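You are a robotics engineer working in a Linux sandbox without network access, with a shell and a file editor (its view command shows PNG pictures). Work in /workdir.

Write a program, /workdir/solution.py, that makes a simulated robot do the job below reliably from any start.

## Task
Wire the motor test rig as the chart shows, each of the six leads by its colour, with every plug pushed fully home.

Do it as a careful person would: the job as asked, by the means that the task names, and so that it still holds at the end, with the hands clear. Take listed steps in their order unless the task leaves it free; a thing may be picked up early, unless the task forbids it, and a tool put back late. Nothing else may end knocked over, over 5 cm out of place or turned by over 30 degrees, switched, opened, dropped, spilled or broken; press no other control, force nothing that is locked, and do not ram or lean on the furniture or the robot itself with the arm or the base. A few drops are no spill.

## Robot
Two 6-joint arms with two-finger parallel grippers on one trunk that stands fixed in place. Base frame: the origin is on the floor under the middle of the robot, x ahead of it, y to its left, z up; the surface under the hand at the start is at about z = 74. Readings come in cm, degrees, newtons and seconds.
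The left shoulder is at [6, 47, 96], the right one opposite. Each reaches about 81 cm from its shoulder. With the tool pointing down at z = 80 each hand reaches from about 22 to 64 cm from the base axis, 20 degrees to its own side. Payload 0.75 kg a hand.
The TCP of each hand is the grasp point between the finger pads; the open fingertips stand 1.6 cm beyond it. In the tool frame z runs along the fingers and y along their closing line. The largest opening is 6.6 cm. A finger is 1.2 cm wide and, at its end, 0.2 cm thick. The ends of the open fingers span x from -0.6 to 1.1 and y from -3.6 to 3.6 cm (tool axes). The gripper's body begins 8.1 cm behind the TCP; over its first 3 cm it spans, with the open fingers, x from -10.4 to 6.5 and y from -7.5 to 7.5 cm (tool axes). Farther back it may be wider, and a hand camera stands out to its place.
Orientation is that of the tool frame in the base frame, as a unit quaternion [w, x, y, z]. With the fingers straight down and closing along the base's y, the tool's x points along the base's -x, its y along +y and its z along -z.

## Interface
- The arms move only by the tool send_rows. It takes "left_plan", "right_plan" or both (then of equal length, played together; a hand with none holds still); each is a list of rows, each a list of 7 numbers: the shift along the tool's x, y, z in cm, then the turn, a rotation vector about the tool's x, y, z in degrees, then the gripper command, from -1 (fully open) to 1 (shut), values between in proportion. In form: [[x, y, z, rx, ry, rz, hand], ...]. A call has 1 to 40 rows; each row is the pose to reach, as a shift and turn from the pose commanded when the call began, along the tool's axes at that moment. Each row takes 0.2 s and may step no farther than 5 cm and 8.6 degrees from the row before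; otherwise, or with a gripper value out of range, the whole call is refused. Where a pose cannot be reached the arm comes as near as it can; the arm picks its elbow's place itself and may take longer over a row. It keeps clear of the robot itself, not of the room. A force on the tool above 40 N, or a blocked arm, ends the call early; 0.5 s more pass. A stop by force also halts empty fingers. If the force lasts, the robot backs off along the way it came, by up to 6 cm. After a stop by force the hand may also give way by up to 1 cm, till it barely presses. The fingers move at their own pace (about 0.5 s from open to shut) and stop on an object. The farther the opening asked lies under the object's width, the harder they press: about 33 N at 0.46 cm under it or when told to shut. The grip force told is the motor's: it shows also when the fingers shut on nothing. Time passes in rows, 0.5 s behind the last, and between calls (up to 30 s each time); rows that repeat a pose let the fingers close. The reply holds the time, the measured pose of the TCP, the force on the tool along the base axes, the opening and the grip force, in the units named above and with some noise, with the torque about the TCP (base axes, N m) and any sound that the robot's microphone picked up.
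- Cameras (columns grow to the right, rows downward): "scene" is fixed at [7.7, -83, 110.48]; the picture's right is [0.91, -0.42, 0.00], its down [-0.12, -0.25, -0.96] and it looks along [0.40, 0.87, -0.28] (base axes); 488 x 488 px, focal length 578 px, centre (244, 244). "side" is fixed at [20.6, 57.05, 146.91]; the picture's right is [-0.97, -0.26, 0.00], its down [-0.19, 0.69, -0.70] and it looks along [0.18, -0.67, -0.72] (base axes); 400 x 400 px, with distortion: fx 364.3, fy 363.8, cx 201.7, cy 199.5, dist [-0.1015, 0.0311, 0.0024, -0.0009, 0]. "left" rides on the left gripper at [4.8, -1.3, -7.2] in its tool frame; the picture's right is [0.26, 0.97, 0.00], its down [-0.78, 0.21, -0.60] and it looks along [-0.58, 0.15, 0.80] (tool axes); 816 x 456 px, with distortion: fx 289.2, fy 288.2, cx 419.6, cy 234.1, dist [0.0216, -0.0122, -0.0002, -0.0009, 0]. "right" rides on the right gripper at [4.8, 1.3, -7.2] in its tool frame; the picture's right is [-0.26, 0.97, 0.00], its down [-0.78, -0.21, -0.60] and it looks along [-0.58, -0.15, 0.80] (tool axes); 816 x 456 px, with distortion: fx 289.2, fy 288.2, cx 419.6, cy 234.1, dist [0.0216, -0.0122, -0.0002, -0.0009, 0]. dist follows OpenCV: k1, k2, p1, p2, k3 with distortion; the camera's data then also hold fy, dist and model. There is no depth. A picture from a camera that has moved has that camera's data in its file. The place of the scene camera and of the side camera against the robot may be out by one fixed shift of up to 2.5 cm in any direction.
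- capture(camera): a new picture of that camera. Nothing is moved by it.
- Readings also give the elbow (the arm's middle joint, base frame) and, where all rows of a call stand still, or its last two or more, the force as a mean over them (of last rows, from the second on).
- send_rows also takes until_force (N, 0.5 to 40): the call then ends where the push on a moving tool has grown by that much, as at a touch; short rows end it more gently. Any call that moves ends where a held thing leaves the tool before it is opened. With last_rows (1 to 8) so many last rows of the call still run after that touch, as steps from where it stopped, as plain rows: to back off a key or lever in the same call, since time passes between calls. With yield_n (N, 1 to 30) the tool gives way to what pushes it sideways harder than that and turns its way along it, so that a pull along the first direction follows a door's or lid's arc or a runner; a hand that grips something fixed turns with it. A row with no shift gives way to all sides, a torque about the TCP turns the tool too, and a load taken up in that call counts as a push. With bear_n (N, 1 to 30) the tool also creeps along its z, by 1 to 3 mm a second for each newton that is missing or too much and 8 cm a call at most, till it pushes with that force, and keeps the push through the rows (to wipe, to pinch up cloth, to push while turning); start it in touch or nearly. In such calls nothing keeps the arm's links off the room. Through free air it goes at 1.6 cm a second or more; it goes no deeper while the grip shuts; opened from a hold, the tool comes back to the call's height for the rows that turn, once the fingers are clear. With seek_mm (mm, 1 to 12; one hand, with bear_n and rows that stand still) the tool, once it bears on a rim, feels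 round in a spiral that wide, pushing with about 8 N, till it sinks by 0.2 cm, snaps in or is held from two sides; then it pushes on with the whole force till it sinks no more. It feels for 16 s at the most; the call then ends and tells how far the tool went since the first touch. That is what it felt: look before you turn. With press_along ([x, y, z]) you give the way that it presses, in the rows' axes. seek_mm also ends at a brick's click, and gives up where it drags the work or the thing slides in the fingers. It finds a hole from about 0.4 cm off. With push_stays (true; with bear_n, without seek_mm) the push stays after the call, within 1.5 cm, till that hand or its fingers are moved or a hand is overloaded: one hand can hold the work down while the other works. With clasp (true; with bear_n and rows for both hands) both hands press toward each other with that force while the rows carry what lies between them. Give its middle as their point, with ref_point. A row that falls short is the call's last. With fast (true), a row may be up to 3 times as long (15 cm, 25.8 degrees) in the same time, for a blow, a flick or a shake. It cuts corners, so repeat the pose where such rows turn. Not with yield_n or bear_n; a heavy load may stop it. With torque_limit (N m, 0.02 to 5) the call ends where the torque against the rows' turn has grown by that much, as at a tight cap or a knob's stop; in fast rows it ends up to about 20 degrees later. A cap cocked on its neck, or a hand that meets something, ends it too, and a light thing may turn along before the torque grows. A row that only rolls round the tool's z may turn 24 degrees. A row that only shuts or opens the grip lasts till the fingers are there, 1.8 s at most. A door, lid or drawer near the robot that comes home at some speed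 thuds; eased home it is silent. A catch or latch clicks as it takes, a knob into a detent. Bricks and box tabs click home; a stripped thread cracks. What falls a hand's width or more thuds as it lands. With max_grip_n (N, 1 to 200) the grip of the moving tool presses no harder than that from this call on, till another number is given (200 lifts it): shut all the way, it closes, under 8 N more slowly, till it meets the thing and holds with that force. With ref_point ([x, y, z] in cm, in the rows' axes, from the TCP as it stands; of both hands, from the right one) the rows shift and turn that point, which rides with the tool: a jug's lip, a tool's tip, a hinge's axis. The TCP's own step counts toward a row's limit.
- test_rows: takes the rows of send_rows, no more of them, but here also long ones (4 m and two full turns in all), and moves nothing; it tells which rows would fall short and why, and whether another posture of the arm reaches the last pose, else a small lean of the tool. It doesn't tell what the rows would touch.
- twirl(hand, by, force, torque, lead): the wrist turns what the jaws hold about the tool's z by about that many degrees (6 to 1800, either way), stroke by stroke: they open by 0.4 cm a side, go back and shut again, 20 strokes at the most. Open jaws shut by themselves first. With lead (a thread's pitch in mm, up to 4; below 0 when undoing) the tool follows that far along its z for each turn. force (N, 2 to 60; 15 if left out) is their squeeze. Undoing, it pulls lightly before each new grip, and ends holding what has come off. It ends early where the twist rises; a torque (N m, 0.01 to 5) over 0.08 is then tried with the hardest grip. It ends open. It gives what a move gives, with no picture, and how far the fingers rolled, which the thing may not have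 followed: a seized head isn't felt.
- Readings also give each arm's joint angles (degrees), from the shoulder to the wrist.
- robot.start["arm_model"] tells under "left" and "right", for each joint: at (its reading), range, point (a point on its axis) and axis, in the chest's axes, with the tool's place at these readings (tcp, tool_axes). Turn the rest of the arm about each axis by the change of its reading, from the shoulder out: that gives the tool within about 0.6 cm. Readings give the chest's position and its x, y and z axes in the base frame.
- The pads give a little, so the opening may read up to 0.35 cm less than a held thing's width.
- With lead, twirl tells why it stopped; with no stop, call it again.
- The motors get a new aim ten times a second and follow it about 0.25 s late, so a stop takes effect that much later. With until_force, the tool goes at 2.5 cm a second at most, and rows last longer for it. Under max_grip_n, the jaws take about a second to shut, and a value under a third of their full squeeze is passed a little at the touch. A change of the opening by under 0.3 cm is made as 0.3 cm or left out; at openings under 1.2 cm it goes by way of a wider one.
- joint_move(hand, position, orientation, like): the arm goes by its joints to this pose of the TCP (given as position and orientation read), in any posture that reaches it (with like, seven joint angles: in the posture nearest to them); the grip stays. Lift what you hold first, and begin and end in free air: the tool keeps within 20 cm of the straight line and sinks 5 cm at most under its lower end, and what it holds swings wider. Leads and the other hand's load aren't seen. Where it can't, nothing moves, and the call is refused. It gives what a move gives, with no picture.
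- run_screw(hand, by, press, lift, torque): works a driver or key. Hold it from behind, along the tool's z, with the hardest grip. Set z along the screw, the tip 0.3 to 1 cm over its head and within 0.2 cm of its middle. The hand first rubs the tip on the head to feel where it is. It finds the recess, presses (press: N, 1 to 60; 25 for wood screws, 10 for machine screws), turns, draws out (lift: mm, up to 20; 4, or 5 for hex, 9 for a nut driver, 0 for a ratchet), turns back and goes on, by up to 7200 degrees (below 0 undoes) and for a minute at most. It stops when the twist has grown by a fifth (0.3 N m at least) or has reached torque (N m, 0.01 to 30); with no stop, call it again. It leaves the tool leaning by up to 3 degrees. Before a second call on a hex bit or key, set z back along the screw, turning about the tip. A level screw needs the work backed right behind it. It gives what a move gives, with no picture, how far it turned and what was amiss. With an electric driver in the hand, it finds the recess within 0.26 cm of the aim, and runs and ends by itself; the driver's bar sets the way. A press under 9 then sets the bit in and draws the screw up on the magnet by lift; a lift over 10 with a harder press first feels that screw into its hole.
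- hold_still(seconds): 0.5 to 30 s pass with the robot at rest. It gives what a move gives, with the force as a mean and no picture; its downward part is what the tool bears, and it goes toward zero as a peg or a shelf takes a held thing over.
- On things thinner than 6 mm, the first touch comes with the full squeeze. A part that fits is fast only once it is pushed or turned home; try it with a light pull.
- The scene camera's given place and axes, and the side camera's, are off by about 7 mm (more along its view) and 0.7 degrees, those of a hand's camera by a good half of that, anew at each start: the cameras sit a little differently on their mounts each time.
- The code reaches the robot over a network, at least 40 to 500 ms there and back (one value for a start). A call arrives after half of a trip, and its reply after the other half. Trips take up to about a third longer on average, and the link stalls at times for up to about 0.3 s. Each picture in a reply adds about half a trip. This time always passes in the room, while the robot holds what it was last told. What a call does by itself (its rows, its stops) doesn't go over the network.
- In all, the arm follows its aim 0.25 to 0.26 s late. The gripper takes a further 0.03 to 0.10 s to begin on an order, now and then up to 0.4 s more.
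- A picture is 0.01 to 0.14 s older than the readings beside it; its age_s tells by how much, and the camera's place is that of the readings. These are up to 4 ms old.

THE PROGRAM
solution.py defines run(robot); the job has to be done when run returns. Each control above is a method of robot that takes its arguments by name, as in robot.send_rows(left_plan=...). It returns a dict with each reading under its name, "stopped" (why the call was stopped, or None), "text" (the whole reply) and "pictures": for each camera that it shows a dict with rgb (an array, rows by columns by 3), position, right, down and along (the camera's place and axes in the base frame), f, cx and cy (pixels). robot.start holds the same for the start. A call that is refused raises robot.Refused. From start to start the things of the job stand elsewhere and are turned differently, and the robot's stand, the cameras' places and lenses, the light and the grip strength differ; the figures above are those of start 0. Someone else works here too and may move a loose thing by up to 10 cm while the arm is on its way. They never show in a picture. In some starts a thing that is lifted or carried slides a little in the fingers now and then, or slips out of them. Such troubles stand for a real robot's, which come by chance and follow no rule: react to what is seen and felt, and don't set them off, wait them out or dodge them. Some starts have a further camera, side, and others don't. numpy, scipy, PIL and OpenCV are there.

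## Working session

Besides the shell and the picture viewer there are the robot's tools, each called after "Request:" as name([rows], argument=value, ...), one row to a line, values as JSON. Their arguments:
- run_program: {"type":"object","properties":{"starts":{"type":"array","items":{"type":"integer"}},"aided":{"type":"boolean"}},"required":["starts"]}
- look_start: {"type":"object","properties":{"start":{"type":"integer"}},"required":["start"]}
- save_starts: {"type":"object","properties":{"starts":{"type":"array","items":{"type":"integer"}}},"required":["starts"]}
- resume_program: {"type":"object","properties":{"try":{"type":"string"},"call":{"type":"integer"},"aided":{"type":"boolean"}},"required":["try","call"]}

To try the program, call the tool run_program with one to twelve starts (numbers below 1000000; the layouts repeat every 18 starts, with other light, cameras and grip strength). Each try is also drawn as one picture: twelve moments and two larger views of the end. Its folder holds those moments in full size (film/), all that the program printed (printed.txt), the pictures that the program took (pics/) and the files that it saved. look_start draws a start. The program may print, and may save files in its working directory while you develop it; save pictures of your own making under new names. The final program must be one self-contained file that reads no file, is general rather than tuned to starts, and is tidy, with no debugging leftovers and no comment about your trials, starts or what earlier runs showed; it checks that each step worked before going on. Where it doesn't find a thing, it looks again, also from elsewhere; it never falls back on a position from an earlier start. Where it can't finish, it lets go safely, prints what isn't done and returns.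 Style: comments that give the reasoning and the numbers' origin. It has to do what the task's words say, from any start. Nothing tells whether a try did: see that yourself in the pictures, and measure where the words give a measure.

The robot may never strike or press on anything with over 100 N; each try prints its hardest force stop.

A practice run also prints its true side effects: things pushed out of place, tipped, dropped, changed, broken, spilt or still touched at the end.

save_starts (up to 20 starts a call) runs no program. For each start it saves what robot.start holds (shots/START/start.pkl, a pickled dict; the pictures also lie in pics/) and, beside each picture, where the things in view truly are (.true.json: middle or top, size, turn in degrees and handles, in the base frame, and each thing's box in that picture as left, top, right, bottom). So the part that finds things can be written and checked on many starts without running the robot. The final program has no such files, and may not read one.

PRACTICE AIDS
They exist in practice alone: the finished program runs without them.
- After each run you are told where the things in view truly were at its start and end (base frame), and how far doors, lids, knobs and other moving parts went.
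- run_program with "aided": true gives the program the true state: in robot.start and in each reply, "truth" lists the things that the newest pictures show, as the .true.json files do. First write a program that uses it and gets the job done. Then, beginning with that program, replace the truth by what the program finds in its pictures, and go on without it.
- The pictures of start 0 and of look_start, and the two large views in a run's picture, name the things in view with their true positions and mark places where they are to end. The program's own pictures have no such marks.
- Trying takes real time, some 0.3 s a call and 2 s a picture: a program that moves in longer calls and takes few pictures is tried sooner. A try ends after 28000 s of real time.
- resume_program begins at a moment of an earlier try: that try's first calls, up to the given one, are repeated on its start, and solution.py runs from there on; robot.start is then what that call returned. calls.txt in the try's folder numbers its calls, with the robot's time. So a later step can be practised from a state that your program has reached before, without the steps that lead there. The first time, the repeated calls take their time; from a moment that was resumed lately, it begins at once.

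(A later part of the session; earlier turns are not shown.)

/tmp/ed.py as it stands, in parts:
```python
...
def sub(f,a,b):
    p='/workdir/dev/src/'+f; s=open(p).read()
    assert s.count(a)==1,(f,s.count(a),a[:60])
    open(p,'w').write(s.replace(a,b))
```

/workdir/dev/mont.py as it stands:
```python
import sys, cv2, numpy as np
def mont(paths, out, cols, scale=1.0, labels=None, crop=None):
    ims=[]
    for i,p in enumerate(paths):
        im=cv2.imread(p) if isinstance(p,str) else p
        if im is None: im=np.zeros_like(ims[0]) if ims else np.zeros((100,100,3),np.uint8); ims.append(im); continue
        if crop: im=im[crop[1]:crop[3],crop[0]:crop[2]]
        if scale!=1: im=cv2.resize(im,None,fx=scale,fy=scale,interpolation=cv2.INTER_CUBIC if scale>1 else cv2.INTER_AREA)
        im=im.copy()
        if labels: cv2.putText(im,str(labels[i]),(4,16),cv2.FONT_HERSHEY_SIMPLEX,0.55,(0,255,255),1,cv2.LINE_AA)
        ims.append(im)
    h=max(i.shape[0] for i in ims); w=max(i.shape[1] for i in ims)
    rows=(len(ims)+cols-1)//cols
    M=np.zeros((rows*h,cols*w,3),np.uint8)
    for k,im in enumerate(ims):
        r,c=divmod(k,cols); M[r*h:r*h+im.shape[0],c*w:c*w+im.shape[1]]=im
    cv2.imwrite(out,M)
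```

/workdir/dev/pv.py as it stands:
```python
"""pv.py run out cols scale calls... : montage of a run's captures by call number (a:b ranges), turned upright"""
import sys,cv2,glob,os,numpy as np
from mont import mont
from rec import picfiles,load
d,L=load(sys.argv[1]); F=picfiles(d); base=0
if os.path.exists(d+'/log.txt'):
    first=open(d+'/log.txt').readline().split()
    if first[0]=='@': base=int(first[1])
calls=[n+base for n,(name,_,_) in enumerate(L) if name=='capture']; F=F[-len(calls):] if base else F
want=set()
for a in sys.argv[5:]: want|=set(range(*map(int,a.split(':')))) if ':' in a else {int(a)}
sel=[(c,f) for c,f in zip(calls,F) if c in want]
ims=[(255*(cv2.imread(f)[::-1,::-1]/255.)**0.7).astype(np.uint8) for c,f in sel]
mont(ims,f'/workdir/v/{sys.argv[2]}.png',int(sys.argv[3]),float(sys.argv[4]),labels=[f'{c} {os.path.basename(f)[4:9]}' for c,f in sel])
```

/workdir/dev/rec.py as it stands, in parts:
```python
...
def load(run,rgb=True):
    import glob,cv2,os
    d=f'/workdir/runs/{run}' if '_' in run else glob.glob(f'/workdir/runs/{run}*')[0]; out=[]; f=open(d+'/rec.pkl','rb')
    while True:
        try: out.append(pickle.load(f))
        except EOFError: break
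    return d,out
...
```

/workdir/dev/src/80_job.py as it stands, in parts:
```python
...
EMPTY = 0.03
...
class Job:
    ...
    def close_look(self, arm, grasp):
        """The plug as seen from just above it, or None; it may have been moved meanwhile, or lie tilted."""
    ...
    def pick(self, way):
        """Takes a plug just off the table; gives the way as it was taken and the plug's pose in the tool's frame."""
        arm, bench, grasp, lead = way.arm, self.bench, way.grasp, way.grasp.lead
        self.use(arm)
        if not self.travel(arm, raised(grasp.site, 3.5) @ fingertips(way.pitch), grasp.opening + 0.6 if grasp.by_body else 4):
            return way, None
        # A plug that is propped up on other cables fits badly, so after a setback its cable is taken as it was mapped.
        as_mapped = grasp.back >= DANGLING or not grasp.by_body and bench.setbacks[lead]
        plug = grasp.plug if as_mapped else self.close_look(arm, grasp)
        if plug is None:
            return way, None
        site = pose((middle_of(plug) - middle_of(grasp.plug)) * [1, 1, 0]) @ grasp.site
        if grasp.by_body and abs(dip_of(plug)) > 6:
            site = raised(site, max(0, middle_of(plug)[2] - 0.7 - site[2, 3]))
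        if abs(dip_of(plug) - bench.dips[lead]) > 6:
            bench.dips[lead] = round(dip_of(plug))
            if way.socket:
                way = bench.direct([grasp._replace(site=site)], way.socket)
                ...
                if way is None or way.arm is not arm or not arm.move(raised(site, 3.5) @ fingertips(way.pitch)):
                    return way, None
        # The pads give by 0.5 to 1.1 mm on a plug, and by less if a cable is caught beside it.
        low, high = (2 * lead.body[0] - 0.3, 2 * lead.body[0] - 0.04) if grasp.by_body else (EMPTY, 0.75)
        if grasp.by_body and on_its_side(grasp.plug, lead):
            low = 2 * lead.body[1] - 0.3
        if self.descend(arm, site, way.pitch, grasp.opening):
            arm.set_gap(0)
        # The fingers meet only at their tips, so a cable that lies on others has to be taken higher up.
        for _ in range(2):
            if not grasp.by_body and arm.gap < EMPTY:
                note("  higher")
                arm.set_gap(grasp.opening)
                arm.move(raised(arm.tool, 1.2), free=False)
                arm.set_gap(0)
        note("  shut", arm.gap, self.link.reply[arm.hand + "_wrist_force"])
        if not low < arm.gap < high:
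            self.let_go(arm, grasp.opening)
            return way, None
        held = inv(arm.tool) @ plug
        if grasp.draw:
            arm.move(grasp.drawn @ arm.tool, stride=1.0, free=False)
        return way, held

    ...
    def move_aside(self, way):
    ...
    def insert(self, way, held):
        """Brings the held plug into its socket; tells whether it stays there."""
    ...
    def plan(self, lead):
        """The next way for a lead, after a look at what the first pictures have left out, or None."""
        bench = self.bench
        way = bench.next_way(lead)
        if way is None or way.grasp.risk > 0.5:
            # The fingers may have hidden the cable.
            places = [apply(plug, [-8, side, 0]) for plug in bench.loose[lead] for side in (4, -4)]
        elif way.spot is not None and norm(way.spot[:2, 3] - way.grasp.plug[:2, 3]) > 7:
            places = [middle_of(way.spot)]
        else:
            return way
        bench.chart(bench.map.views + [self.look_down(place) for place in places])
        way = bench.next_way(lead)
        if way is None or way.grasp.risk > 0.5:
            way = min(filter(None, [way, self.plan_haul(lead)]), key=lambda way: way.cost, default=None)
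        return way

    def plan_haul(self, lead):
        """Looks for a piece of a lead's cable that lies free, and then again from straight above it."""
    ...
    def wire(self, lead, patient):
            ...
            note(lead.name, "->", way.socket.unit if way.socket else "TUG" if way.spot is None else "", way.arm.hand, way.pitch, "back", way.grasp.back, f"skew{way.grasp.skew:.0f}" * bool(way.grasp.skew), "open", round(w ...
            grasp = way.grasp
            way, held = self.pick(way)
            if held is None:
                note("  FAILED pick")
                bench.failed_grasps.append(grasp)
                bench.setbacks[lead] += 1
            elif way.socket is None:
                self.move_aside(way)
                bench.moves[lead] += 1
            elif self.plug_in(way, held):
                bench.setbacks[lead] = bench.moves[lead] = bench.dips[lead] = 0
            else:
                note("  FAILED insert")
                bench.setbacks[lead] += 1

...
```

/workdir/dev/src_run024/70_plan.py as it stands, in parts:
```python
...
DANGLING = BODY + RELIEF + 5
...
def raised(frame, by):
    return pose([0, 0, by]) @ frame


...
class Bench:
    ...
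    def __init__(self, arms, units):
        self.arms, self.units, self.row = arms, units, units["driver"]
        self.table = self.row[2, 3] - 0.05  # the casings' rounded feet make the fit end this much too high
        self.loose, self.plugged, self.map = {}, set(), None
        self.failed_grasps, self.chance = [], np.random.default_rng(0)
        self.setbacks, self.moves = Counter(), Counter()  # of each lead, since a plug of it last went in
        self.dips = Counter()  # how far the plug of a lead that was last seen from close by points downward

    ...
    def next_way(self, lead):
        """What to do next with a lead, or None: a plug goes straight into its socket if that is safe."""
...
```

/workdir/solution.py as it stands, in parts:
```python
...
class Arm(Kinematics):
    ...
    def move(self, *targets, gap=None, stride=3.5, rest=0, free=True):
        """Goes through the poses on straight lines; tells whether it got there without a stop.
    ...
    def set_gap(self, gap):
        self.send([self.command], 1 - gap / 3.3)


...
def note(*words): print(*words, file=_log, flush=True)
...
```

```bash
cd /workdir/dev; export OMP_NUM_THREADS=1; grep -A14 "^@ 447" /workdir/runs/025_start108/log.txt | cut -c1-200; grep -A14 "^@ 480" /workdir/runs/025_start108/log.txt | cut -c1-200; python pv.py 025_start108 a 3 0.62 447:498; sed -n 1,40p lib.py
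```

```text
@ 447 770 7
  refind green 1 [(array([47.11, -8.29, 74.43]), -87, -3)]
green -> TUG left 10 back 8.6 skew128 open 1.6 risk 0.0 covered  t 741.1 call 468
    stroke [ 0.07 -0.08 -0.07] trim [0. 0. 0.]
    lower 0 [ 1.13 -0.09 -0.04 -0.2  -0.02 -0.49] [-4.5, 5.2, 8.9]  471
  higher
  higher
  shut 0.0 [2.5, -3.1, -3.0]
  FAILED pick
@ 480 829 18
  refind green 1 [(array([45.63, -7.12, 74.78]), -86, -25)]
green -> TUG left 10 back 9.6  open 1.6 risk 0.0 covered  t 765.5 call 484
    stroke [-0.01  0.    0.14] trim [0. 0. 0.]
    stroke [0.06 0.04 0.  ] trim [ 0.01 -0.   -0.13]
    lower 0 [ 1.39 -0.06 -0.01 -0.07 -0.2   0.33] [-2.3, 3.0, 1.7]  489
@ 480 829 18
  refind green 1 [(array([45.63, -7.12, 74.78]), -86, -25)]
green -> TUG left 10 back 9.6  open 1.6 risk 0.0 covered  t 765.5 call 484
    stroke [-0.01  0.    0.14] trim [0. 0. 0.]
    stroke [0.06 0.04 0.  ] trim [ 0.01 -0.   -0.13]
    lower 0 [ 1.39 -0.06 -0.01 -0.07 -0.2   0.33] [-2.3, 3.0, 1.7]  489
  higher
  higher
  shut 0.0 [10.2, -10.5, -3.1]
  FAILED pick
@ 498 874 23
  refind green 6 [(array([44.07, -5.64, 74.89]), -78, -29)]
green ->  left 30 back 1.45  open 2.3 risk 0.32  STAGE [36.55  0.55] -72 t 826.6 call 515
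  hover (0.5, 0.4, 25) 0.43 14 [-0.09 -0.26 -0.16  3.13 12.26  3.47] 517
  FAILED pick
"""dev loader: executes the src parts in one namespace"""
import glob as _g, os as _os
for _f in sorted(_g.glob('/workdir/dev/src/*.py')):
    exec(compile(open(_f).read(),_f,'exec'))
import pickle
np.set_printoptions(precision=2,suppress=True,linewidth=170)
from mont import mont
def start_of(n): return pickle.load(open(f'/workdir/shots/{n}/start.pkl','rb'))
def oldpics(run): return [e for e in pickle.load(open(f'/workdir/runs/{run}/log.pkl','rb')) if e['kind']=='pic']
def draw(view,items,scale=2,gamma=0.7,crop=None,flip=True,pad=25,**how):
    im=(255*(view.rgb[...,::-1]/255.)**gamma).astype(np.uint8)
    im=cv2.resize(im,None,fx=scale,fy=scale,interpolation=cv2.INTER_CUBIC); allp=[]
    for k,(solids,frame) in enumerate(items):
        p,n,o=visible_outline(view,solids,frame,**how)
        if not len(p): continue
        uv=(view.project(apply(frame,p))+0.5)*scale-0.5; allp.append(uv)
        for u in uv: cv2.circle(im,(int(round(u[0]*16)),int(round(u[1]*16))),12,[(0,255,255),(255,0,255),(255,255,0)][k%3],-1,cv2.LINE_AA,4)
    if crop=='auto' and allp:
        a=np.vstack(allp); lo=np.maximum(a.min(0)-pad*scale,0).astype(int); hi=(a.max(0)+pad*scale).astype(int); im=im[lo[1]:hi[1],lo[0]:hi[0]]
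    elif isinstance(crop,tuple): im=im[int(max(crop[1],0)*scale):int(crop[3]*scale),int(max(crop[0],0)*scale):int(crop[2]*scale)]
    return np.ascontiguousarray(im[::-1,::-1]) if flip else im
```

View /workdir/v/a.png

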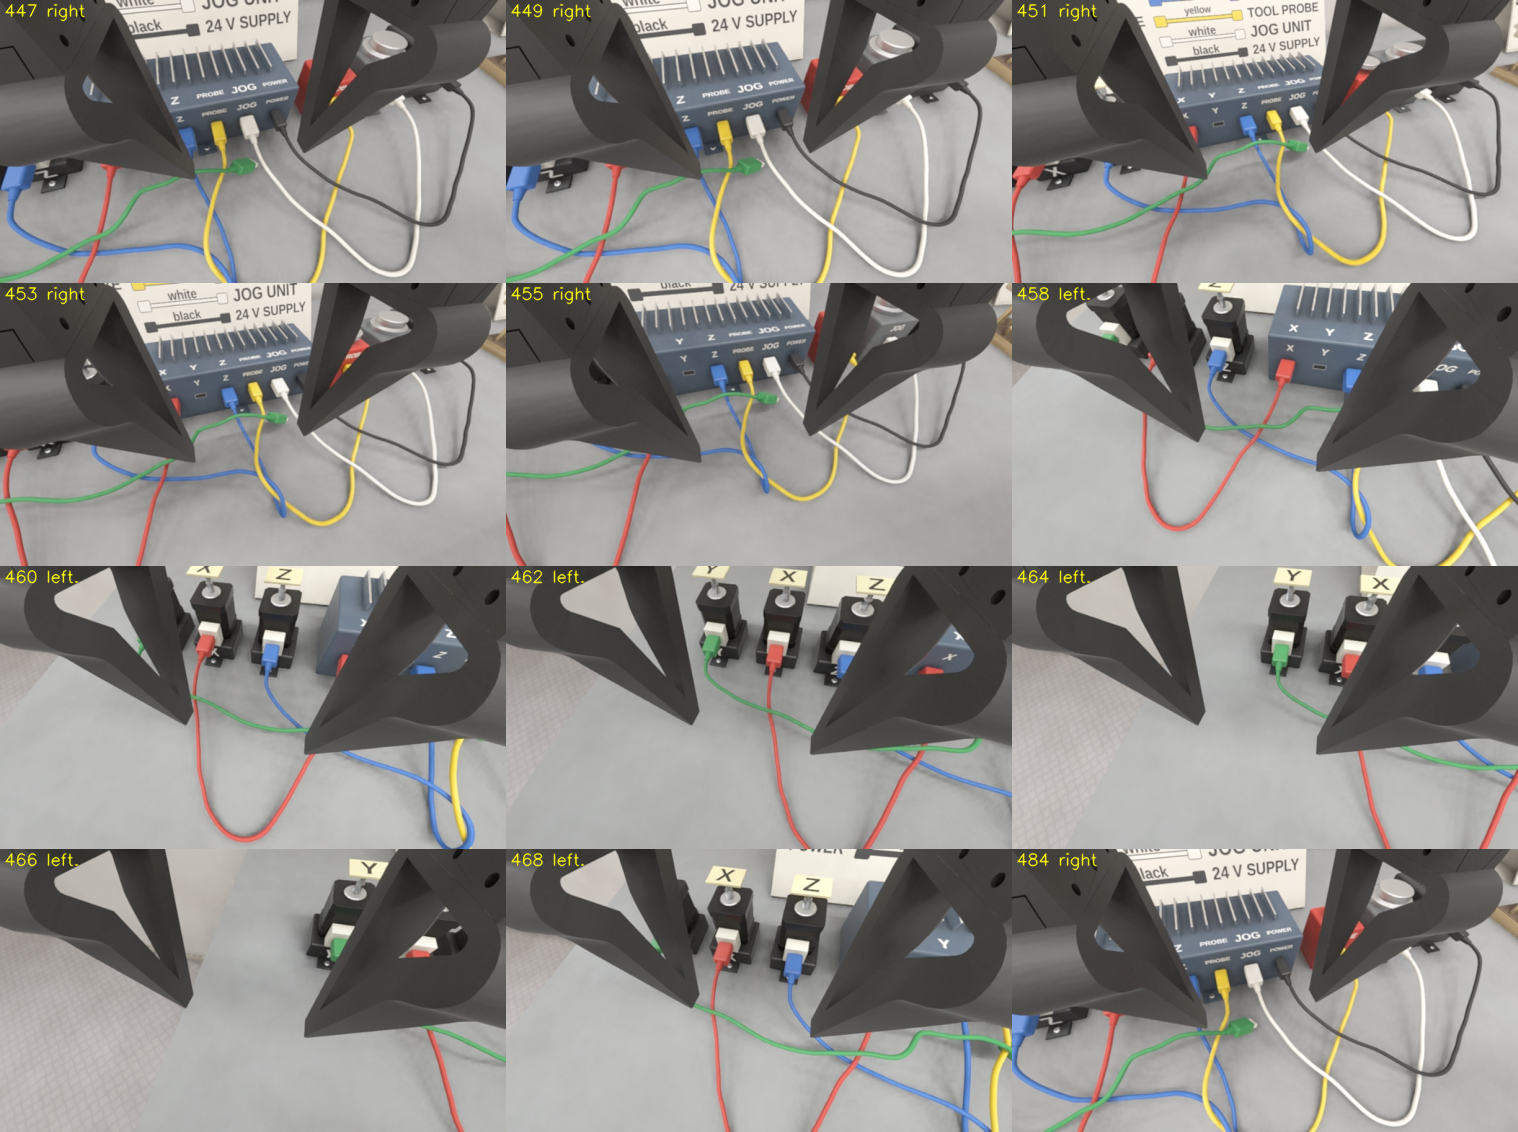

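```bash
cd /workdir/runs; for f in 01[5-9]_*/log.txt 02*_*/log.txt; do awk -v f=${f%/log.txt} '/->/{b=0; for(i=1;i<=NF;i++) if($i=="back") b=$(i+1)} /^  shut/{ if (b>2.6) print (b<3.7?"relief":"cable"), $2}' $f; done | sort -k1,1 -k2,2n | awk '{a[$1]=a[$1]" "$2} END{for(k in a) print k, a[k]}'; python3 - <<'E'
import sys; sys.path.insert(0,'/workdir/dev')
from rec import load
d,L=load('025_start108')
for n in list(range(470,480))+list(range(488,498))+list(range(548,557)):
    name,a,r=L[n-429]
    if 'left_position' in r: print(n,name,len(a.get('left_plan',[])),r['left_position'],r['left_finger_gap'],r['left_gripper_force'],r['left_wrist_force'],r['stopped'])
E
```

```text
relief  0.48 0.49 0.49 0.52 0.52 0.52 0.53 0.53 0.54 0.54 0.55 0.55 0.55 0.55 0.56 0.56 0.57 0.57 0.57 0.57 0.58 0.59 0.59 0.61 0.63 1.55 1.67
cable  0.0 0.0 0.0 0.0 0.0 0.0 0.0 0.0 0.0 0.0 0.0 0.0 0.0 0.0 0.0 0.0 0.03 0.04 0.06 0.06 0.06 0.12 0.13 0.16 0.16 0.17 0.17 0.17 0.17 0.17 0.18 0.18 0.18 0.18 0.18 0.19 0.19 0.19 0.19 0.19 0.19 0.19 0.2 0.2 0.2 0.2 0.2 0.2 0.2 0.2 0.2 0.21 0.21 0.21 0.21 0.21 0.22 0.22 0.22 0.22 0.22 0.22 0.22 0.22 0.23 0.23 0.23 0.23 0.23 0.23 0.23 0.23 0.23 0.24 0.24 0.24 0.25 0.25 0.25 0.26 0.26 0.26 0.26 0.27 0.29 0.29 0.29 0.29 0.3 0.31 0.38 0.4 0.41 0.42 0.42 0.43 0.43 0.43 0.44 0.44 0.44 0.45 0.45 0.45 0.7
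470 send_rows 9 [43.16, 17.54, 77.25] 1.6 0.2 [1.0, -0.9, 1.9] None
471 send_rows 5 [43.19, 17.58, 76.04] 1.6 0.7 [-4.5, 5.2, 8.9] None
472 send_rows 1 [43.13, 17.59, 76.02] 0.0 22.1 [-5.9, 5.2, 10.2] None
473 send_rows 1 [43.31, 17.5, 76.01] 1.6 0.1 [-0.7, 0.2, 9.9] None
474 send_rows 1 [43.23, 17.5, 76.88] 1.6 0.0 [4.1, -3.8, -4.2] None
475 send_rows 1 [43.13, 17.48, 76.91] 0.0 22.8 [4.4, -4.6, -4.1] None
476 send_rows 1 [43.13, 17.48, 76.93] 1.6 0.0 [6.8, -5.3, -3.4] None
477 send_rows 1 [42.84, 17.57, 77.74] 1.6 0.1 [-0.1, 1.0, -4.0] None
478 send_rows 1 [42.84, 17.48, 77.83] 0.0 22.4 [2.5, -3.1, -3.0] None
479 send_rows 1 [42.83, 17.44, 77.89] 1.6 0.1 [0.9, 0.2, -4.3] None
488 send_rows 9 [45.97, 0.03, 77.73] 1.6 0.0 [2.5, -2.6, 1.1] None
489 send_rows 5 [45.89, 0.0, 76.25] 1.6 0.0 [-2.3, 3.0, 1.7] None
490 send_rows 1 [45.86, -0.02, 76.21] 0.0 23.1 [-4.2, 5.5, 4.6] None
491 send_rows 1 [45.98, 0.09, 76.22] 1.6 0.0 [-7.3, 9.0, 3.2] None
492 send_rows 1 [45.75, 0.23, 76.85] 1.6 0.1 [7.7, -8.1, -4.0] None
493 send_rows 1 [45.73, 0.15, 77.06] 0.0 22.1 [7.4, -8.4, 0.6] None
494 send_rows 1 [45.86, 0.21, 77.13] 1.6 0.2 [7.3, -5.7, -3.3] None
495 send_rows 1 [45.75, 0.28, 77.84] 1.6 0.0 [1.5, -1.0, -4.1] None
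496 send_rows 1 [45.95, 0.05, 78.33] 0.0 22.7 [10.2, -10.5, -3.1] None
497 send_rows 1 [45.89, 0.09, 78.41] 1.6 0.2 [-1.7, 2.1, -2.9] None
549 send_rows 9 [38.35, 10.7, 87.61] 6.6 0.1 [-6.8, 6.7, -1.2] None
551 send_rows 17 [38.61, 12.31, 79.42] 4.0 0.2 [-0.5, -1.0, 1.4] None
552 send_rows 9 [38.58, 12.43, 77.38] 1.6 0.1 [-0.5, 0.1, 2.0] None
553 send_rows 5 [38.53, 12.46, 75.75] 1.6 0.1 [-1.1, 1.7, 3.0] None
554 send_rows 1 [38.5, 12.45, 75.75] 0.04 29.2 [0.9, 0.2, 4.6] None
555 send_rows 9 [36.71, 19.79, 76.16] 0.04 29.2 [4.2, -7.4, -3.7] None
556 send_rows 1 [36.86, 19.97, 76.15] 1.56 0.1 [4.6, -4.0, -4.0] None
```

```bash
cd /workdir/dev; python3 - <<'E'
import sys,glob
from rec import load
for d in sorted(glob.glob('/workdir/runs/02[0-5]_*')):
    run=d.split('/')[-1]
    try: _,L=load(run)
    except Exception as e: continue
    out=[]; prev={'left':-1,'right':-1}
    for name,a,r in L:
        for h in ('left','right'):
            if h+'_plan' in a:
                g=a[h+'_plan'][-1][6]
                if g>0.99 and prev[h]<0.99: out.append((h[0],r[h+'_finger_gap'],r[h+'_gripper_force']))
                prev[h]=g
    import numpy as np
    full={h:np.median([f for k,g,f in out if k==h and g>1]) for h in 'lr' if any(k==h and g>1 for k,g,f in out)}
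    s=' '.join(f'{k}{g}:{f:.0f}' for k,g,f in out if g<0.35)
    if s: print(run,{k:round(v) for k,v in full.items()},s)
E
```

```text
020_start54 {'l': 31, 'r': 31} l0.19:31 l0.23:31 l0.13:31
020_start59 {'l': 29, 'r': 29} l0.26:29 r0.23:29
020_start60 {'l': 31, 'r': 31} r0.25:31 r0.2:31 r0.0:21
020_start61 {'l': 30, 'r': 30} l0.29:30
020_start62 {'l': 24, 'r': 24} l0.26:24
020_start68 {'l': 30, 'r': 30} l0.22:30
020_start70 {'l': 33, 'r': 33} l0.23:33
021_start56 {'l': 33, 'r': 33} l0.18:33
021_start57 {'l': 32, 'r': 32} r0.22:32
021_start63 {'l': 33, 'r': 33} r0.2:33
021_start64 {'l': 33, 'r': 33} r0.18:32
021_start67 {'l': 33, 'r': 33} l0.23:33 r0.23:34
021_start72 {'l': 31, 'r': 31} l0.06:31 l0.06:30 l0.12:31 l0.22:31
021_start74 {'l': 33, 'r': 33} l0.22:34 r0.0:26
021_start75 {'l': 33, 'r': 33} r0.2:33
021_start78 {'l': 33, 'r': 33} r0.19:33 r0.06:33 r0.29:33
021_start81 {'l': 29, 'r': 29} l0.19:28 r0.22:29
021_start85 {'l': 33, 'r': 33} r0.23:33
023_start69 {'l': 25, 'r': 25} r0.21:25 r0.21:25 r0.21:25
024_start103 {'l': 33, 'r': 33} r0.19:33
024_start105 {'l': 33, 'r': 33} r0.26:32
024_start108 {'l': 29, 'r': 29} l0.24:29 l0.2:28 l0.0:21 l0.0:28 l0.0:23 l0.0:23 l0.0:23 l0.0:23 l0.0:25 l0.0:25 l0.0:22 l0.16:29 l0.0:22
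024_start114 {'l': 31, 'r': 31} r0.25:32
024_start121 {'l': 33, 'r': 33} l0.16:33 r0.18:33
024_start87 {'l': 31, 'r': 31} r0.22:31
024_start92 {'l': 27, 'r': 27} l0.23:26
024_start96 {'l': 33, 'r': 33} r0.24:33 l0.0:31 l0.0:28 l0.0:29 r0.03:33 l0.0:31 r0.3:33 r0.0:28 r0.0:25 r0.21:33 r0.18:33
024_start99 {'l': 29, 'r': 29} r0.21:29
025_start108 {'l': 29, 'r': 30} l0.0:22 l0.0:23 l0.0:22 l0.0:23 l0.0:22 l0.0:23 l0.04:29
```

```bash
cd /workdir/dev; cat > /tmp/e2.py <<'E'
import sys; sys.path.insert(0,'/tmp')
from ed import sub
J='80_job.py'
sub(J,'''        # A plug that is propped up on other cables fits badly, so after a setback its cable is taken as it was mapped.
        as_mapped = grasp.back >= DANGLING or not grasp.by_body and bench.setbacks[lead]
        plug = grasp.plug if as_mapped else self.close_look(arm, grasp)
''','''        plug = self.close_look(arm, grasp) if grasp.back < DANGLING else grasp.plug
''')
sub(J,'''        # The fingers meet only at their tips, so a cable that lies on others has to be taken higher up.
        for _ in range(2):
            if not grasp.by_body and arm.gap < EMPTY:
                note("  higher")
                arm.set_gap(grasp.opening)
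                arm.move(raised(arm.tool, 1.2), free=False)
                arm.set_gap(0)
''','')
sub(J,'''        way = bench.next_way(lead)
        if way is None or way.grasp.risk > 0.5:
            # The fingers may have hidden the cable.
''','''        way = bench.next_way(lead)
        if bench.setbacks[lead] % 4 == 3:
            # A plug that is propped up on other cables is not where the map has it, so it is fetched down from there.
            return self.plan_haul(lead) or way
        if way is None or way.grasp.risk > 0.5:
            # The fingers may have hidden the cable.
''')
sub(J,'''                self.move_aside(way)
                bench.moves[lead] += 1
''','''                self.move_aside(way)
                bench.setbacks[lead], bench.moves[lead] = 0, bench.moves[lead] + 1
''')
sub('70_plan.py','''        self.setbacks, self.moves = Counter(), Counter()  # of each lead, since a plug of it last went in
''','''        self.setbacks = Counter()  # how many attempts on each lead have failed in a row
        self.moves = Counter()     # how often each lead has been moved aside since a plug of it went in
''')
E
python /tmp/e2.py; python mk.py; python -c "import ast;ast.parse(open('/workdir/solution.py').read())"
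```

```text
(no output)
```

Request:
run_program(starts=[126,144,162,109,123,141,132,150,139,110,111,117])

```text
start 126: the program ran to its end; ended at 765 s after 437 calls; force stops 0; side effects: none; picture: runs/026_start126/film.png
truly, at the start (base frame, cm): red lead middle [28.5, 16.4, 74.3]; red plug middle [40.5, 16.6, 74.6], turned -103.0 degrees; red plug middle [39.3, 11.1, 74.6], turned -103.0 degrees; green lead middle [31.8, 25.3, 74.3]; green plug middle [43.6, 27.2, 74.6], turned -94.0 degrees; green plug middle [43.2, 21.6, 74.6], turned -94.0 degrees; blue lead middle [34.4, -3.6, 74.5]; blue plug middle [43.2, 4.6, 74.6], turned -64.0 degrees; blue plug middle [45.7, -0.1, 74.6], turned -57.0 degrees; yellow lead middle [33.6, -7.5, 74.5]; yellow plug middle [46.1, -9.4, 74.6], turned -112.0 degrees; yellow plug middle [43.0, -14.6, 74.6], turned -108.0 degrees; white lead middle [32.7, -15.5, 74.3]; white plug middle [43.7, -20.1, 74.6], turned -126.0 degrees; white plug middle [40.4, -24.6, 74.6], turned -126.0 degrees; black lead middle [32.4, -33.3, 74.3]
truly, at the end (base frame, cm): red lead middle [39.2, 12.2, 75.8]; red plug middle [50.1, 20.5, 78.0], turned -89.0 degrees; red plug middle [50.1, 4.0, 78.0], turned -90.0 degrees; green lead middle [41.1, 14.5, 76.5]; green plug middle [50.1, 28.5, 77.9], turned -89.0 degrees; green plug middle [50.1, 0.4, 78.0], turned -90.0 degrees; blue lead middle [41.3, -0.1, 76.0]; blue plug middle [50.1, 12.5, 78.0], turned -89.0 degrees; blue plug middle [50.1, -3.3, 78.0], turned -89.0 degrees; yellow lead middle [41.1, -9.8, 76.0]; yellow plug middle [50.4, -6.8, 78.0], turned -90.0 degrees; yellow plug middle [50.3, -22.0, 78.0], turned -90.0 degrees; white lead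 middle [39.6, -20.5, 75.9]; white plug middle [50.1, -10.5, 77.9], turned -89.0 degrees; white plug middle [50.1, -30.4, 78.0], turned -91.0 degrees; black lead middle [40.8, -27.2, 76.3]

start 144: the program ran to its end; ended at 603 s after 355 calls; force stops 0; side effects: none; picture: runs/026_start144/film.png
truly, at the start (base frame, cm): red lead middle [28.5, 16.4, 74.3]; red plug middle [40.5, 16.6, 74.6], turned -103.0 degrees; red plug middle [39.3, 11.1, 74.6], turned -103.0 degrees; green lead middle [31.8, 25.3, 74.3]; green plug middle [43.6, 27.2, 74.6], turned -94.0 degrees; green plug middle [43.2, 21.6, 74.6], turned -94.0 degrees; blue lead middle [34.4, -3.6, 74.5]; blue plug middle [43.2, 4.6, 74.6], turned -64.0 degrees; blue plug middle [45.7, -0.1, 74.6], turned -57.0 degrees; yellow lead middle [33.6, -7.5, 74.5]; yellow plug middle [46.1, -9.4, 74.6], turned -112.0 degrees; yellow plug middle [43.0, -14.6, 74.6], turned -108.0 degrees; white lead middle [32.7, -15.5, 74.3]; white plug middle [43.7, -20.1, 74.6], turned -126.0 degrees; white plug middle [40.4, -24.6, 74.6], turned -126.0 degrees; black lead middle [32.4, -33.3, 74.3]
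truly, at the end (base frame, cm): red lead middle [39.2, 12.2, 75.9]; red plug middle [50.1, 20.5, 78.0], turned -90.0 degrees; red plug middle [50.1, 4.0, 78.0], turned -90.0 degrees; green lead middle [41.1, 14.4, 76.6]; green plug middle [50.1, 28.5, 78.0], turned -89.0 degrees; green plug middle [50.1, 0.4, 78.0], turned -90.0 degrees; blue lead middle [41.4, -0.2, 75.9]; blue plug middle [50.1, 12.5, 78.0], turned -89.0 degrees; blue plug middle [50.1, -3.2, 78.0], turned -89.0 degrees; yellow lead middle [41.2, -9.7, 75.9]; yellow plug middle [50.4, -6.8, 78.0], turned -90.0 degrees; yellow plug middle [50.4, -22.0, 78.0], turned -91.0 degrees; white lead middle [39.6, -20.5, 75.9]; white plug middle [50.1, -10.4, 77.9], turned -90.0 degrees; white plug middle [50.1, -30.5, 78.0], turned -90.0 degrees; black lead middle [40.7, -27.2, 76.4]

start 162: the program ran to its end; ended at 627 s after 388 calls; force stops 0; side effects: none; picture: runs/026_start162/film.png
truly, at the start (base frame, cm): red lead middle [28.5, 16.4, 74.3]; red plug middle [40.5, 16.6, 74.6], turned -103.0 degrees; red plug middle [39.3, 11.1, 74.6], turned -103.0 degrees; green lead middle [31.8, 25.3, 74.3]; green plug middle [43.6, 27.2, 74.6], turned -94.0 degrees; green plug middle [43.2, 21.6, 74.6], turned -94.0 degrees; blue lead middle [34.4, -3.6, 74.5]; blue plug middle [43.2, 4.6, 74.6], turned -64.0 degrees; blue plug middle [45.7, -0.1, 74.6], turned -57.0 degrees; yellow lead middle [33.6, -7.5, 74.5]; yellow plug middle [46.1, -9.4, 74.6], turned -112.0 degrees; yellow plug middle [43.0, -14.6, 74.6], turned -108.0 degrees; white lead middle [32.7, -15.5, 74.3]; white plug middle [43.7, -20.1, 74.6], turned -126.0 degrees; white plug middle [40.4, -24.6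, 74.6], turned -126.0 degrees; black lead middle [32.4, -33.3, 74.3]
truly, at the end (base frame, cm): red lead middle [39.2, 12.3, 75.9]; red plug middle [50.1, 20.5, 78.0], turned -89.0 degrees; red plug middle [50.1, 4.0, 78.0], turned -91.0 degrees; green lead middle [41.1, 14.4, 76.5]; green plug middle [50.1, 28.5, 78.0], turned -89.0 degrees; green plug middle [50.1, 0.4, 77.9], turned -90.0 degrees; blue lead middle [41.5, -0.3, 76.0]; blue plug middle [50.1, 12.4, 78.0], turned -88.0 degrees; blue plug middle [50.1, -3.2, 78.0], turned -90.0 degrees; yellow lead middle [41.3, -9.6, 76.0]; yellow plug middle [50.4, -6.8, 78.0], turned -90.0 degrees; yellow plug middle [50.4, -22.0, 78.0], turned -91.0 degrees; white lead middle [39.5, -20.5, 75.9]; white plug middle [50.1, -10.5, 77.9], turned -89.0 degrees; white plug middle [50.1, -30.4, 77.9], turned -92.0 degrees; black lead middle [40.8, -27.2, 76.2]

start 109: the program ran to its end; ended at 635 s after 416 calls; force stops 0; side effects: none; picture: runs/026_start109/film.png
truly, at the start (base frame, cm): red lead middle [26.6, 10.7, 74.4]; red plug middle [38.7, 13.7, 74.6], turned -84.0 degrees; red plug middle [37.6, 8.8, 74.6], turned -85.0 degrees; green lead middle [27.9, 33.0, 74.3]; green plug middle [39.5, 30.0, 74.6], turned -118.0 degrees; green plug middle [36.9, 25.1, 74.6], turned -118.0 degrees; blue lead middle [28.4, 3.7, 74.4]; blue plug middle [40.2, 1.6, 74.6], turned -112.0 degrees; blue plug middle [38.0, -3.6, 74.6], turned -113.0 degrees; yellow lead middle [33.6, -8.1, 74.3]; yellow plug middle [45.4, -3.8, 74.6], turned -99.0 degrees; yellow plug middle [44.5, -9.3, 74.6], turned -99.0 degrees; white lead middle [31.6, -29.3, 74.4]; white plug middle [41.1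, -21.7, 74.6], turned -65.0 degrees; white plug middle [43.0, -26.4, 74.6], turned -62.0 degrees; black lead middle [33.9, -32.3, 74.4]
truly, at the end (base frame, cm): red lead middle [40.7, 9.0, 79.0]; red plug middle [50.1, 20.5, 78.0], turned -90.0 degrees; red plug middle [50.1, 4.0, 78.0], turned -90.0 degrees; green lead middle [41.2, 14.7, 76.4]; green plug middle [50.1, 28.5, 78.0], turned -90.0 degrees; green plug middle [50.1, 0.4, 78.0], turned -92.0 degrees; blue lead middle [39.1, 4.7, 75.9]; blue plug middle [50.1, 12.5, 78.0], turned -90.0 degrees; blue plug middle [50.1, -3.2, 78.0], turned -90.0 degrees; yellow lead middle [39.6, -16.3, 75.9]; yellow plug middle [50.4, -6.9, 78.0], turned -88.0 degrees; yellow plug middle [50.4, -22.0, 78.0], turned -90.0 degrees; white lead middle [39.6, -20.6, 76.0]; white plug middle [50.1, -10.4, 78.0], turned -89.0 degrees; white plug middle [50.1, -30.5, 78.0], turned -90.0 degrees; black lead middle [40.8, -27.1, 76.2]

start 123: the program ran to its end; ended at 803 s after 416 calls; force stops 0; side effects: none; picture: runs/026_start123/film.png
truly, at the start (base frame, cm): red lead middle [36.8, 7.9, 74.3]; red plug middle [48.7, 9.2, 74.6], turned -97.0 degrees; red plug middle [48.0, 3.7, 74.6], turned -97.0 degrees; green lead middle [29.9, 23.8, 74.3]; green plug middle [41.8, 22.6, 74.6], turned -109.0 degrees; green plug middle [40.0, 17.3, 74.6], turned -109.0 degrees; blue lead middle [31.7, -1.8, 74.4]; blue plug middle [43.4, -4.2, 74.6], turned -115.0 degrees; blue plug middle [41.1, -9.2, 74.6], turned -115.0 degrees; yellow lead middle [38.5, -7.2, 74.3]; yellow plug middle [50.8, -7.9, 74.6], turned -107.0 degrees; yellow plug middle [49.2, -13.3, 74.6], turned -107.0 degrees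; white lead middle [39.2, -29.8, 74.3]; white plug middle [49.0, -22.9, 74.6], turned -68.0 degrees; white plug middle [51.1, -28.0, 74.6], turned -68.0 degrees; black lead middle [34.6, -43.6, 74.3]
truly, at the end (base frame, cm): red lead middle [44.2, 7.5, 75.9]; red plug middle [55.1, 15.5, 78.0], turned -90.0 degrees; red plug middle [55.1, -1.0, 78.0], turned -91.0 degrees; green lead middle [46.1, 9.5, 76.6]; green plug middle [55.1, 23.5, 78.0], turned -90.0 degrees; green plug middle [55.1, -4.6, 78.0], turned -90.0 degrees; blue lead middle [44.0, -0.4, 75.9]; blue plug middle [55.0, 7.4, 77.9], turned -88.0 degrees; blue plug middle [55.1, -8.2, 78.0], turned -91.0 degrees; yellow lead middle [44.1, -19.3, 75.9]; yellow plug middle [55.4, -11.8, 78.0], turned -90.0 degrees; yellow plug middle [55.4, -27.0, 78.0], turned -90.0 degrees; white lead middle [44.7, -25.3, 75.8]; white plug middle [55.1, -15.4, 78.0], turned -90.0 degrees; white plug middle [55.1, -35.5, 78.0], turned -90.0 degrees; black lead middle [45.8, -32.3, 76.3]

start 141: the program ran to its end; ended at 710 s after 395 calls; force stops 0; side effects: none; picture: runs/026_start141/film.png
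truly, at the start (base frame, cm): red lead middle [36.8, 7.9, 74.3]; red plug middle [48.7, 9.2, 74.6], turned -97.0 degrees; red plug middle [48.0, 3.7, 74.6], turned -97.0 degrees; green lead middle [29.9, 23.8, 74.3]; green plug middle [41.8, 22.6, 74.6], turned -109.0 degrees; green plug middle [40.0, 17.3, 74.6], turned -109.0 degrees; blue lead middle [31.7, -1.8, 74.4]; blue plug middle [43.4, -4.2, 74.6], turned -115.0 degrees; blue plug middle [41.1, -9.2, 74.6], turned -115.0 degrees; yellow lead middle [38.5, -7.2, 74.3]; yellow plug middle [50.8, -7.9, 74.6], turned -107.0 degrees; yellow plug middle [49.2, -13.3, 74.6], turned -107.0 degrees; white lead middle [39.2, -29.8, 74.3]; white plug middle [49.0, -22.9, 74.6], turned -68.0 degrees; white plug middle [51.1, -28.0, 74.6], turned -68.0 degrees; black lead middle [34.6, -43.6, 74.3]
truly, at the end (base frame, cm): red lead middle [44.2, 7.5, 75.9]; red plug middle [55.1, 15.5, 78.0], turned -90.0 degrees; red plug middle [55.1, -1.0, 78.0], turned -91.0 degrees; green lead middle [46.1, 9.5, 76.7]; green plug middle [55.1, 23.5, 78.0], turned -89.0 degrees; green plug middle [55.1, -4.6, 78.0], turned -90.0 degrees; blue lead middle [44.1, -0.3, 76.0]; blue plug middle [55.1, 7.5, 78.0], turned -90.0 degrees; blue plug middle [55.1, -8.2, 78.0], turned -90.0 degrees; yellow lead middle [44.1, -19.3, 75.9]; yellow plug middle [55.4, -11.8, 78.0], turned -90.0 degrees; yellow plug middle [55.4, -27.0, 78.0], turned -90.0 degrees; white lead middle [44.7, -25.4, 75.8]; white plug middle [55.1, -15.4, 78.0], turned -90.0 degrees; white plug middle [55.1, -35.5, 78.0], turned -91.0 degrees; black lead middle [45.8, -32.3, 76.3]

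start 132: the program ran to its end; ended at 751 s after 441 calls; force stops 0; side effects: none; picture: runs/026_start132/film.png
truly, at the start (base frame, cm): red lead middle [33.7, 1.9, 74.3]; red plug middle [45.6, 1.0, 74.6], turned -108.0 degrees; red plug middle [43.9, -4.3, 74.6], turned -108.0 degrees; green lead middle [35.0, 19.1, 74.3]; green plug middle [46.7, 17.0, 74.6], turned -113.0 degrees; green plug middle [44.5, 11.8, 74.6], turned -113.0 degrees; blue lead middle [34.3, -14.8, 74.3]; blue plug middle [45.8, -11.6, 74.6], turned -88.0 degrees; blue plug middle [46.0, -17.2, 74.6], turned -88.0 degrees; yellow lead middle [32.2, -26.4, 74.3]; yellow plug middle [43.8, -22.5, 74.6], turned -85.0 degrees; yellow plug middle [44.3, -28.0, 74.6], turned -85.0 degrees; white lead middle [33.9, -35.3, 75.7]; white plug middle [45.1, -32.8, 74.8], turned -150.0 degrees; white plug middle [45.4, -37.8, 74.8], turned -14.0 degrees; black lead middle [34.1, -40.3, 74.4]
truly, at the end (base frame, cm): red lead middle [39.2, -2.7, 75.9]; red plug middle [50.1, 5.5, 78.0], turned -90.0 degrees; red plug middle [50.1, -11.0, 78.0], turned -90.0 degrees; green lead middle [41.1, -0.5, 76.6]; green plug middle [50.1, 13.5, 78.0], turned -89.0 degrees; green plug middle [50.1, -14.6, 78.1], turned -91.0 degrees; blue lead middle [39.1, -10.3, 75.9]; blue plug middle [50.1, -2.5, 78.0], turned -90.0 degrees; blue plug middle [50.1, -18.2, 78.0], turned -90.0 degrees; yellow lead middle [39.1, -29.7, 75.9]; yellow plug middle [50.4, -21.8, 78.0], turned -90.0 degrees; yellow plug middle [50.4, -37.0, 78.0], turned -90.0 degrees; white lead middle [41.9, -35.7, 76.3]; white plug middle [50.1, -25.4, 78.0], turned 91.0 degrees; white plug middle [50.1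, -45.5, 77.9], turned 90.0 degrees; black lead middle [40.9, -41.6, 76.1]

start 150: the program ran to its end; ended at 795 s after 497 calls; force stops 0; side effects: none; picture: runs/026_start150/film.png
truly, at the start (base frame, cm): red lead middle [33.7, 1.9, 74.3]; red plug middle [45.6, 1.0, 74.6], turned -108.0 degrees; red plug middle [43.9, -4.3, 74.6], turned -108.0 degrees; green lead middle [35.0, 19.1, 74.3]; green plug middle [46.7, 17.0, 74.6], turned -113.0 degrees; green plug middle [44.5, 11.8, 74.6], turned -113.0 degrees; blue lead middle [34.3, -14.8, 74.3]; blue plug middle [45.8, -11.6, 74.6], turned -88.0 degrees; blue plug middle [46.0, -17.2, 74.6], turned -88.0 degrees; yellow lead middle [32.2, -26.4, 74.3]; yellow plug middle [43.8, -22.5, 74.6], turned -85.0 degrees; yellow plug middle [44.3, -28.0, 74.6], turned -85.0 degrees; white lead middle [33.9, -35.3, 75.7]; white plug middle [45.1, -32.8, 74.8], turned -150.0 degrees; white plug middle [45.4, -37.8, 74.8], turned -14.0 degrees; black lead middle [34.1, -40.3, 74.4]
truly, at the end (base frame, cm): red lead middle [39.2, -2.7, 76.0]; red plug middle [50.1, 5.5, 78.0], turned -90.0 degrees; red plug middle [50.1, -11.0, 78.0], turned -91.0 degrees; green lead middle [41.1, -0.5, 76.6]; green plug middle [50.1, 13.5, 78.0], turned -89.0 degrees; green plug middle [50.1, -14.6, 78.1], turned -90.0 degrees; blue lead middle [39.1, -10.5, 76.0]; blue plug middle [50.1, -2.6, 78.0], turned -89.0 degrees; blue plug middle [50.1, -18.2, 78.0], turned -90.0 degrees; yellow lead middle [39.5, -29.8, 76.3]; yellow plug middle [50.4, -21.8, 78.0], turned -90.0 degrees; yellow plug middle [50.4, -37.0, 78.0], turned -90.0 degrees; white lead middle [42.4, -36.0, 76.4]; white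 plug middle [50.1, -25.4, 78.0], turned 91.0 degrees; white plug middle [50.1, -45.5, 77.9], turned 90.0 degrees; black lead middle [40.7, -42.1, 76.3]

start 139: the program ran to its end; ended at 762 s after 466 calls; force stops 0; side effects: none; picture: runs/026_start139/film.png
truly, at the start (base frame, cm): red lead middle [29.0, 1.4, 74.3]; red plug middle [38.1, 9.2, 74.6], turned -63.0 degrees; red plug middle [40.7, 4.2, 74.6], turned -63.0 degrees; green lead middle [39.1, 14.0, 74.3]; green plug middle [47.7, 22.0, 74.6], turned -56.0 degrees; green plug middle [50.8, 17.4, 74.6], turned -56.0 degrees; blue lead middle [36.4, 1.7, 74.7]; blue plug middle [48.1, -0.2, 74.6], turned -113.0 degrees; blue plug middle [45.9, -5.4, 74.6], turned -113.0 degrees; yellow lead middle [37.6, -11.9, 74.3]; yellow plug middle [49.6, -9.5, 74.6], turned -92.0 degrees; yellow plug middle [49.4, -15.1, 74.6], turned -92.0 degrees; white lead middle [36.6, -31.4, 74.3]; white plug middle [47.1, -25.6, 74.6], turned -75.0 degrees; white plug middle [48.6, -31.0, 74.6], turned -75.0 degrees; black lead middle [33.1, -45.0, 74.3]
truly, at the end (base frame, cm): red lead middle [44.2, 7.2, 75.8]; red plug middle [55.1, 15.5, 77.9], turned -90.0 degrees; red plug middle [55.1, -1.0, 78.0], turned -91.0 degrees; green lead middle [46.1, 9.6, 76.8]; green plug middle [55.1, 23.5, 78.0], turned -89.0 degrees; green plug middle [55.1, -4.6, 78.0], turned -90.0 degrees; blue lead middle [44.0, -0.3, 76.0]; blue plug middle [55.0, 7.4, 77.9], turned -87.0 degrees; blue plug middle [55.1, -8.2, 77.9], turned -90.0 degrees; yellow lead middle [44.1, -19.4, 75.9]; yellow plug middle [55.4, -11.8, 78.0], turned -90.0 degrees; yellow plug middle [55.4, -27.0, 78.0], turned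 -90.0 degrees; white lead middle [44.6, -25.5, 76.0]; white plug middle [55.1, -15.4, 77.9], turned -90.0 degrees; white plug middle [55.1, -35.5, 78.0], turned -90.0 degrees; black lead middle [45.7, -32.3, 76.4]

start 110: the program ran to its end; ended at 674 s after 431 calls; force stops 0; side effects: none; picture: runs/026_start110/film.png
truly, at the start (base frame, cm): red lead middle [39.3, 4.1, 74.4]; red plug middle [50.7, 8.2, 74.6], turned -88.0 degrees; red plug middle [50.9, 2.7, 74.6], turned -88.0 degrees; green lead middle [29.0, 12.7, 74.3]; green plug middle [40.9, 13.9, 74.6], turned -98.0 degrees; green plug middle [40.2, 8.4, 74.6], turned -98.0 degrees; blue lead middle [39.4, -1.6, 74.3]; blue plug middle [51.4, -1.8, 74.6], turned -105.0 degrees; blue plug middle [50.0, -7.2, 74.6], turned -105.0 degrees; yellow lead middle [33.4, -21.6, 74.4]; yellow plug middle [43.5, -15.8, 74.6], turned -78.0 degrees; yellow plug middle [46.2, -21.0, 74.6], turned -81.0 degrees; white lead middle [33.2, -27.7, 74.3]; white plug middle [45.2, -30.7, 74.6], turned -113.0 degrees; white plug middle [42.1, -35.2, 74.6], turned -119.0 degrees; black lead middle [37.8, -48.9, 74.3]
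truly, at the end (base frame, cm): red lead middle [44.2, 1.9, 76.1]; red plug middle [55.1, 10.5, 78.0], turned -89.0 degrees; red plug middle [55.1, -5.9, 78.0], turned -91.0 degrees; green lead middle [46.0, 4.4, 76.8]; green plug middle [55.1, 18.4, 78.0], turned -88.0 degrees; green plug middle [55.1, -9.6, 78.1], turned -90.0 degrees; blue lead middle [44.1, -5.4, 76.0]; blue plug middle [55.1, 2.5, 78.0], turned -89.0 degrees; blue plug middle [55.1, -13.2, 78.0], turned -90.0 degrees; yellow lead middle [44.1, -24.4, 75.9]; yellow plug middle [55.4, -16.8, 78.0], turned -90.0 degrees; yellow plug middle [55.4, -32.0, 78.0], turned -90.0 degrees; white lead middle [44.6, -30.5, 76.0]; white plug middle [55.1, -20.4, 77.9], turned -89.0 degrees; white plug middle [55.1, -40.5, 78.0], turned -90.0 degrees; black lead middle [45.8, -37.3, 76.4]

start 111: the program ran to its end; ended at 1110 s after 677 calls; force stops 2, the hardest at 54 N; side effects: none; picture: runs/026_start111/film.png
truly, at the start (base frame, cm): red lead middle [39.4, 6.7, 74.3]; red plug middle [51.2, 9.1, 74.6], turned -92.0 degrees; red plug middle [51.0, 3.5, 74.6], turned -92.0 degrees; green lead middle [36.0, 18.7, 74.3]; green plug middle [46.1, 25.1, 74.6], turned -71.0 degrees; green plug middle [47.9, 19.8, 74.6], turned -71.0 degrees; blue lead middle [35.1, -3.4, 74.4]; blue plug middle [46.5, -0.8, 74.6], turned -90.0 degrees; blue plug middle [46.9, -4.9, 74.6], turned -85.0 degrees; yellow lead middle [38.5, -8.8, 74.3]; yellow plug middle [50.5, -11.5, 74.6], turned -115.0 degrees; yellow plug middle [48.0, -16.5, 74.6], turned -116.0 degrees; white lead middle [28.7, -27.5, 74.3]; white plug middle [40.0, -23.4, 74.6], turned -84.0 degrees; white plug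 middle [40.6, -29.0, 74.6], turned -84.0 degrees; black lead middle [26.2, -41.7, 74.2]
truly, at the end (base frame, cm): red lead middle [44.4, 7.9, 76.0]; red plug middle [55.1, 15.5, 78.0], turned -90.0 degrees; red plug middle [55.1, -1.0, 78.0], turned -90.0 degrees; green lead middle [46.8, 7.6, 76.5]; green plug middle [55.0, 23.6, 78.0], turned -91.0 degrees; green plug middle [55.1, -4.5, 78.0], turned -92.0 degrees; blue lead middle [44.4, 1.4, 75.9]; blue plug middle [55.1, 7.4, 78.0], turned -88.0 degrees; blue plug middle [55.1, -8.2, 78.0], turned -90.0 degrees; yellow lead middle [44.1, -19.1, 75.9]; yellow plug middle [55.4, -11.8, 78.0], turned -90.0 degrees; yellow plug middle [55.4, -27.0, 78.0], turned -90.0 degrees; white lead middle [44.6, -25.6, 75.9]; white plug middle [55.1, -15.4, 78.0], turned -89.0 degrees; white plug middle [55.1, -35.4, 78.0], turned -92.0 degrees; black lead middle [45.8, -32.3, 76.1]

start 117: the program ran to its end; ended at 747 s after 467 calls; force stops 0; side effects: none; picture: runs/026_start117/film.png
truly, at the start (base frame, cm): red lead middle [30.3, -0.3, 74.3]; red plug middle [41.8, 3.0, 74.6], turned -88.0 degrees; red plug middle [42.1, -2.6, 74.6], turned -88.0 degrees; green lead middle [29.2, 9.6, 74.3]; green plug middle [38.5, 17.0, 74.6], turned -65.0 degrees; green plug middle [40.9, 12.0, 74.6], turned -65.0 degrees; blue lead middle [40.0, -13.6, 74.3]; blue plug middle [50.0, -7.0, 74.6], turned -70.0 degrees; blue plug middle [51.9, -12.2, 74.6], turned -70.0 degrees; yellow lead middle [32.9, -23.4, 74.3]; yellow plug middle [44.5, -19.3, 74.6], turned -84.0 degrees; yellow plug middle [45.1, -24.9, 74.6], turned -84.0 degrees; white lead middle [37.5, -36.0, 74.3]; white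 plug middle [47.5, -32.5, 74.6], turned -64.0 degrees; white plug middle [49.9, -37.5, 74.6], turned -64.0 degrees; black lead middle [26.7, -41.0, 74.2]
truly, at the end (base frame, cm): red lead middle [44.2, 2.4, 75.9]; red plug middle [55.1, 10.5, 78.0], turned -90.0 degrees; red plug middle [55.1, -6.0, 78.0], turned -91.0 degrees; green lead middle [46.1, 4.5, 76.7]; green plug middle [55.1, 18.5, 78.0], turned -90.0 degrees; green plug middle [55.1, -9.6, 78.0], turned -89.0 degrees; blue lead middle [44.0, -5.4, 76.0]; blue plug middle [55.1, 2.4, 78.0], turned -88.0 degrees; blue plug middle [55.1, -13.2, 78.0], turned -92.0 degrees; yellow lead middle [44.1, -24.4, 76.0]; yellow plug middle [55.4, -16.8, 78.0], turned -90.0 degrees; yellow plug middle [55.4, -32.0, 78.0], turned -90.0 degrees; white lead middle [45.0, -29.1, 76.1]; white plug middle [55.1, -20.4, 78.0], turned -90.0 degrees; white plug middle [55.1, -40.5, 78.0], turned -91.0 degrees; black lead middle [45.8, -37.2, 76.2]
```

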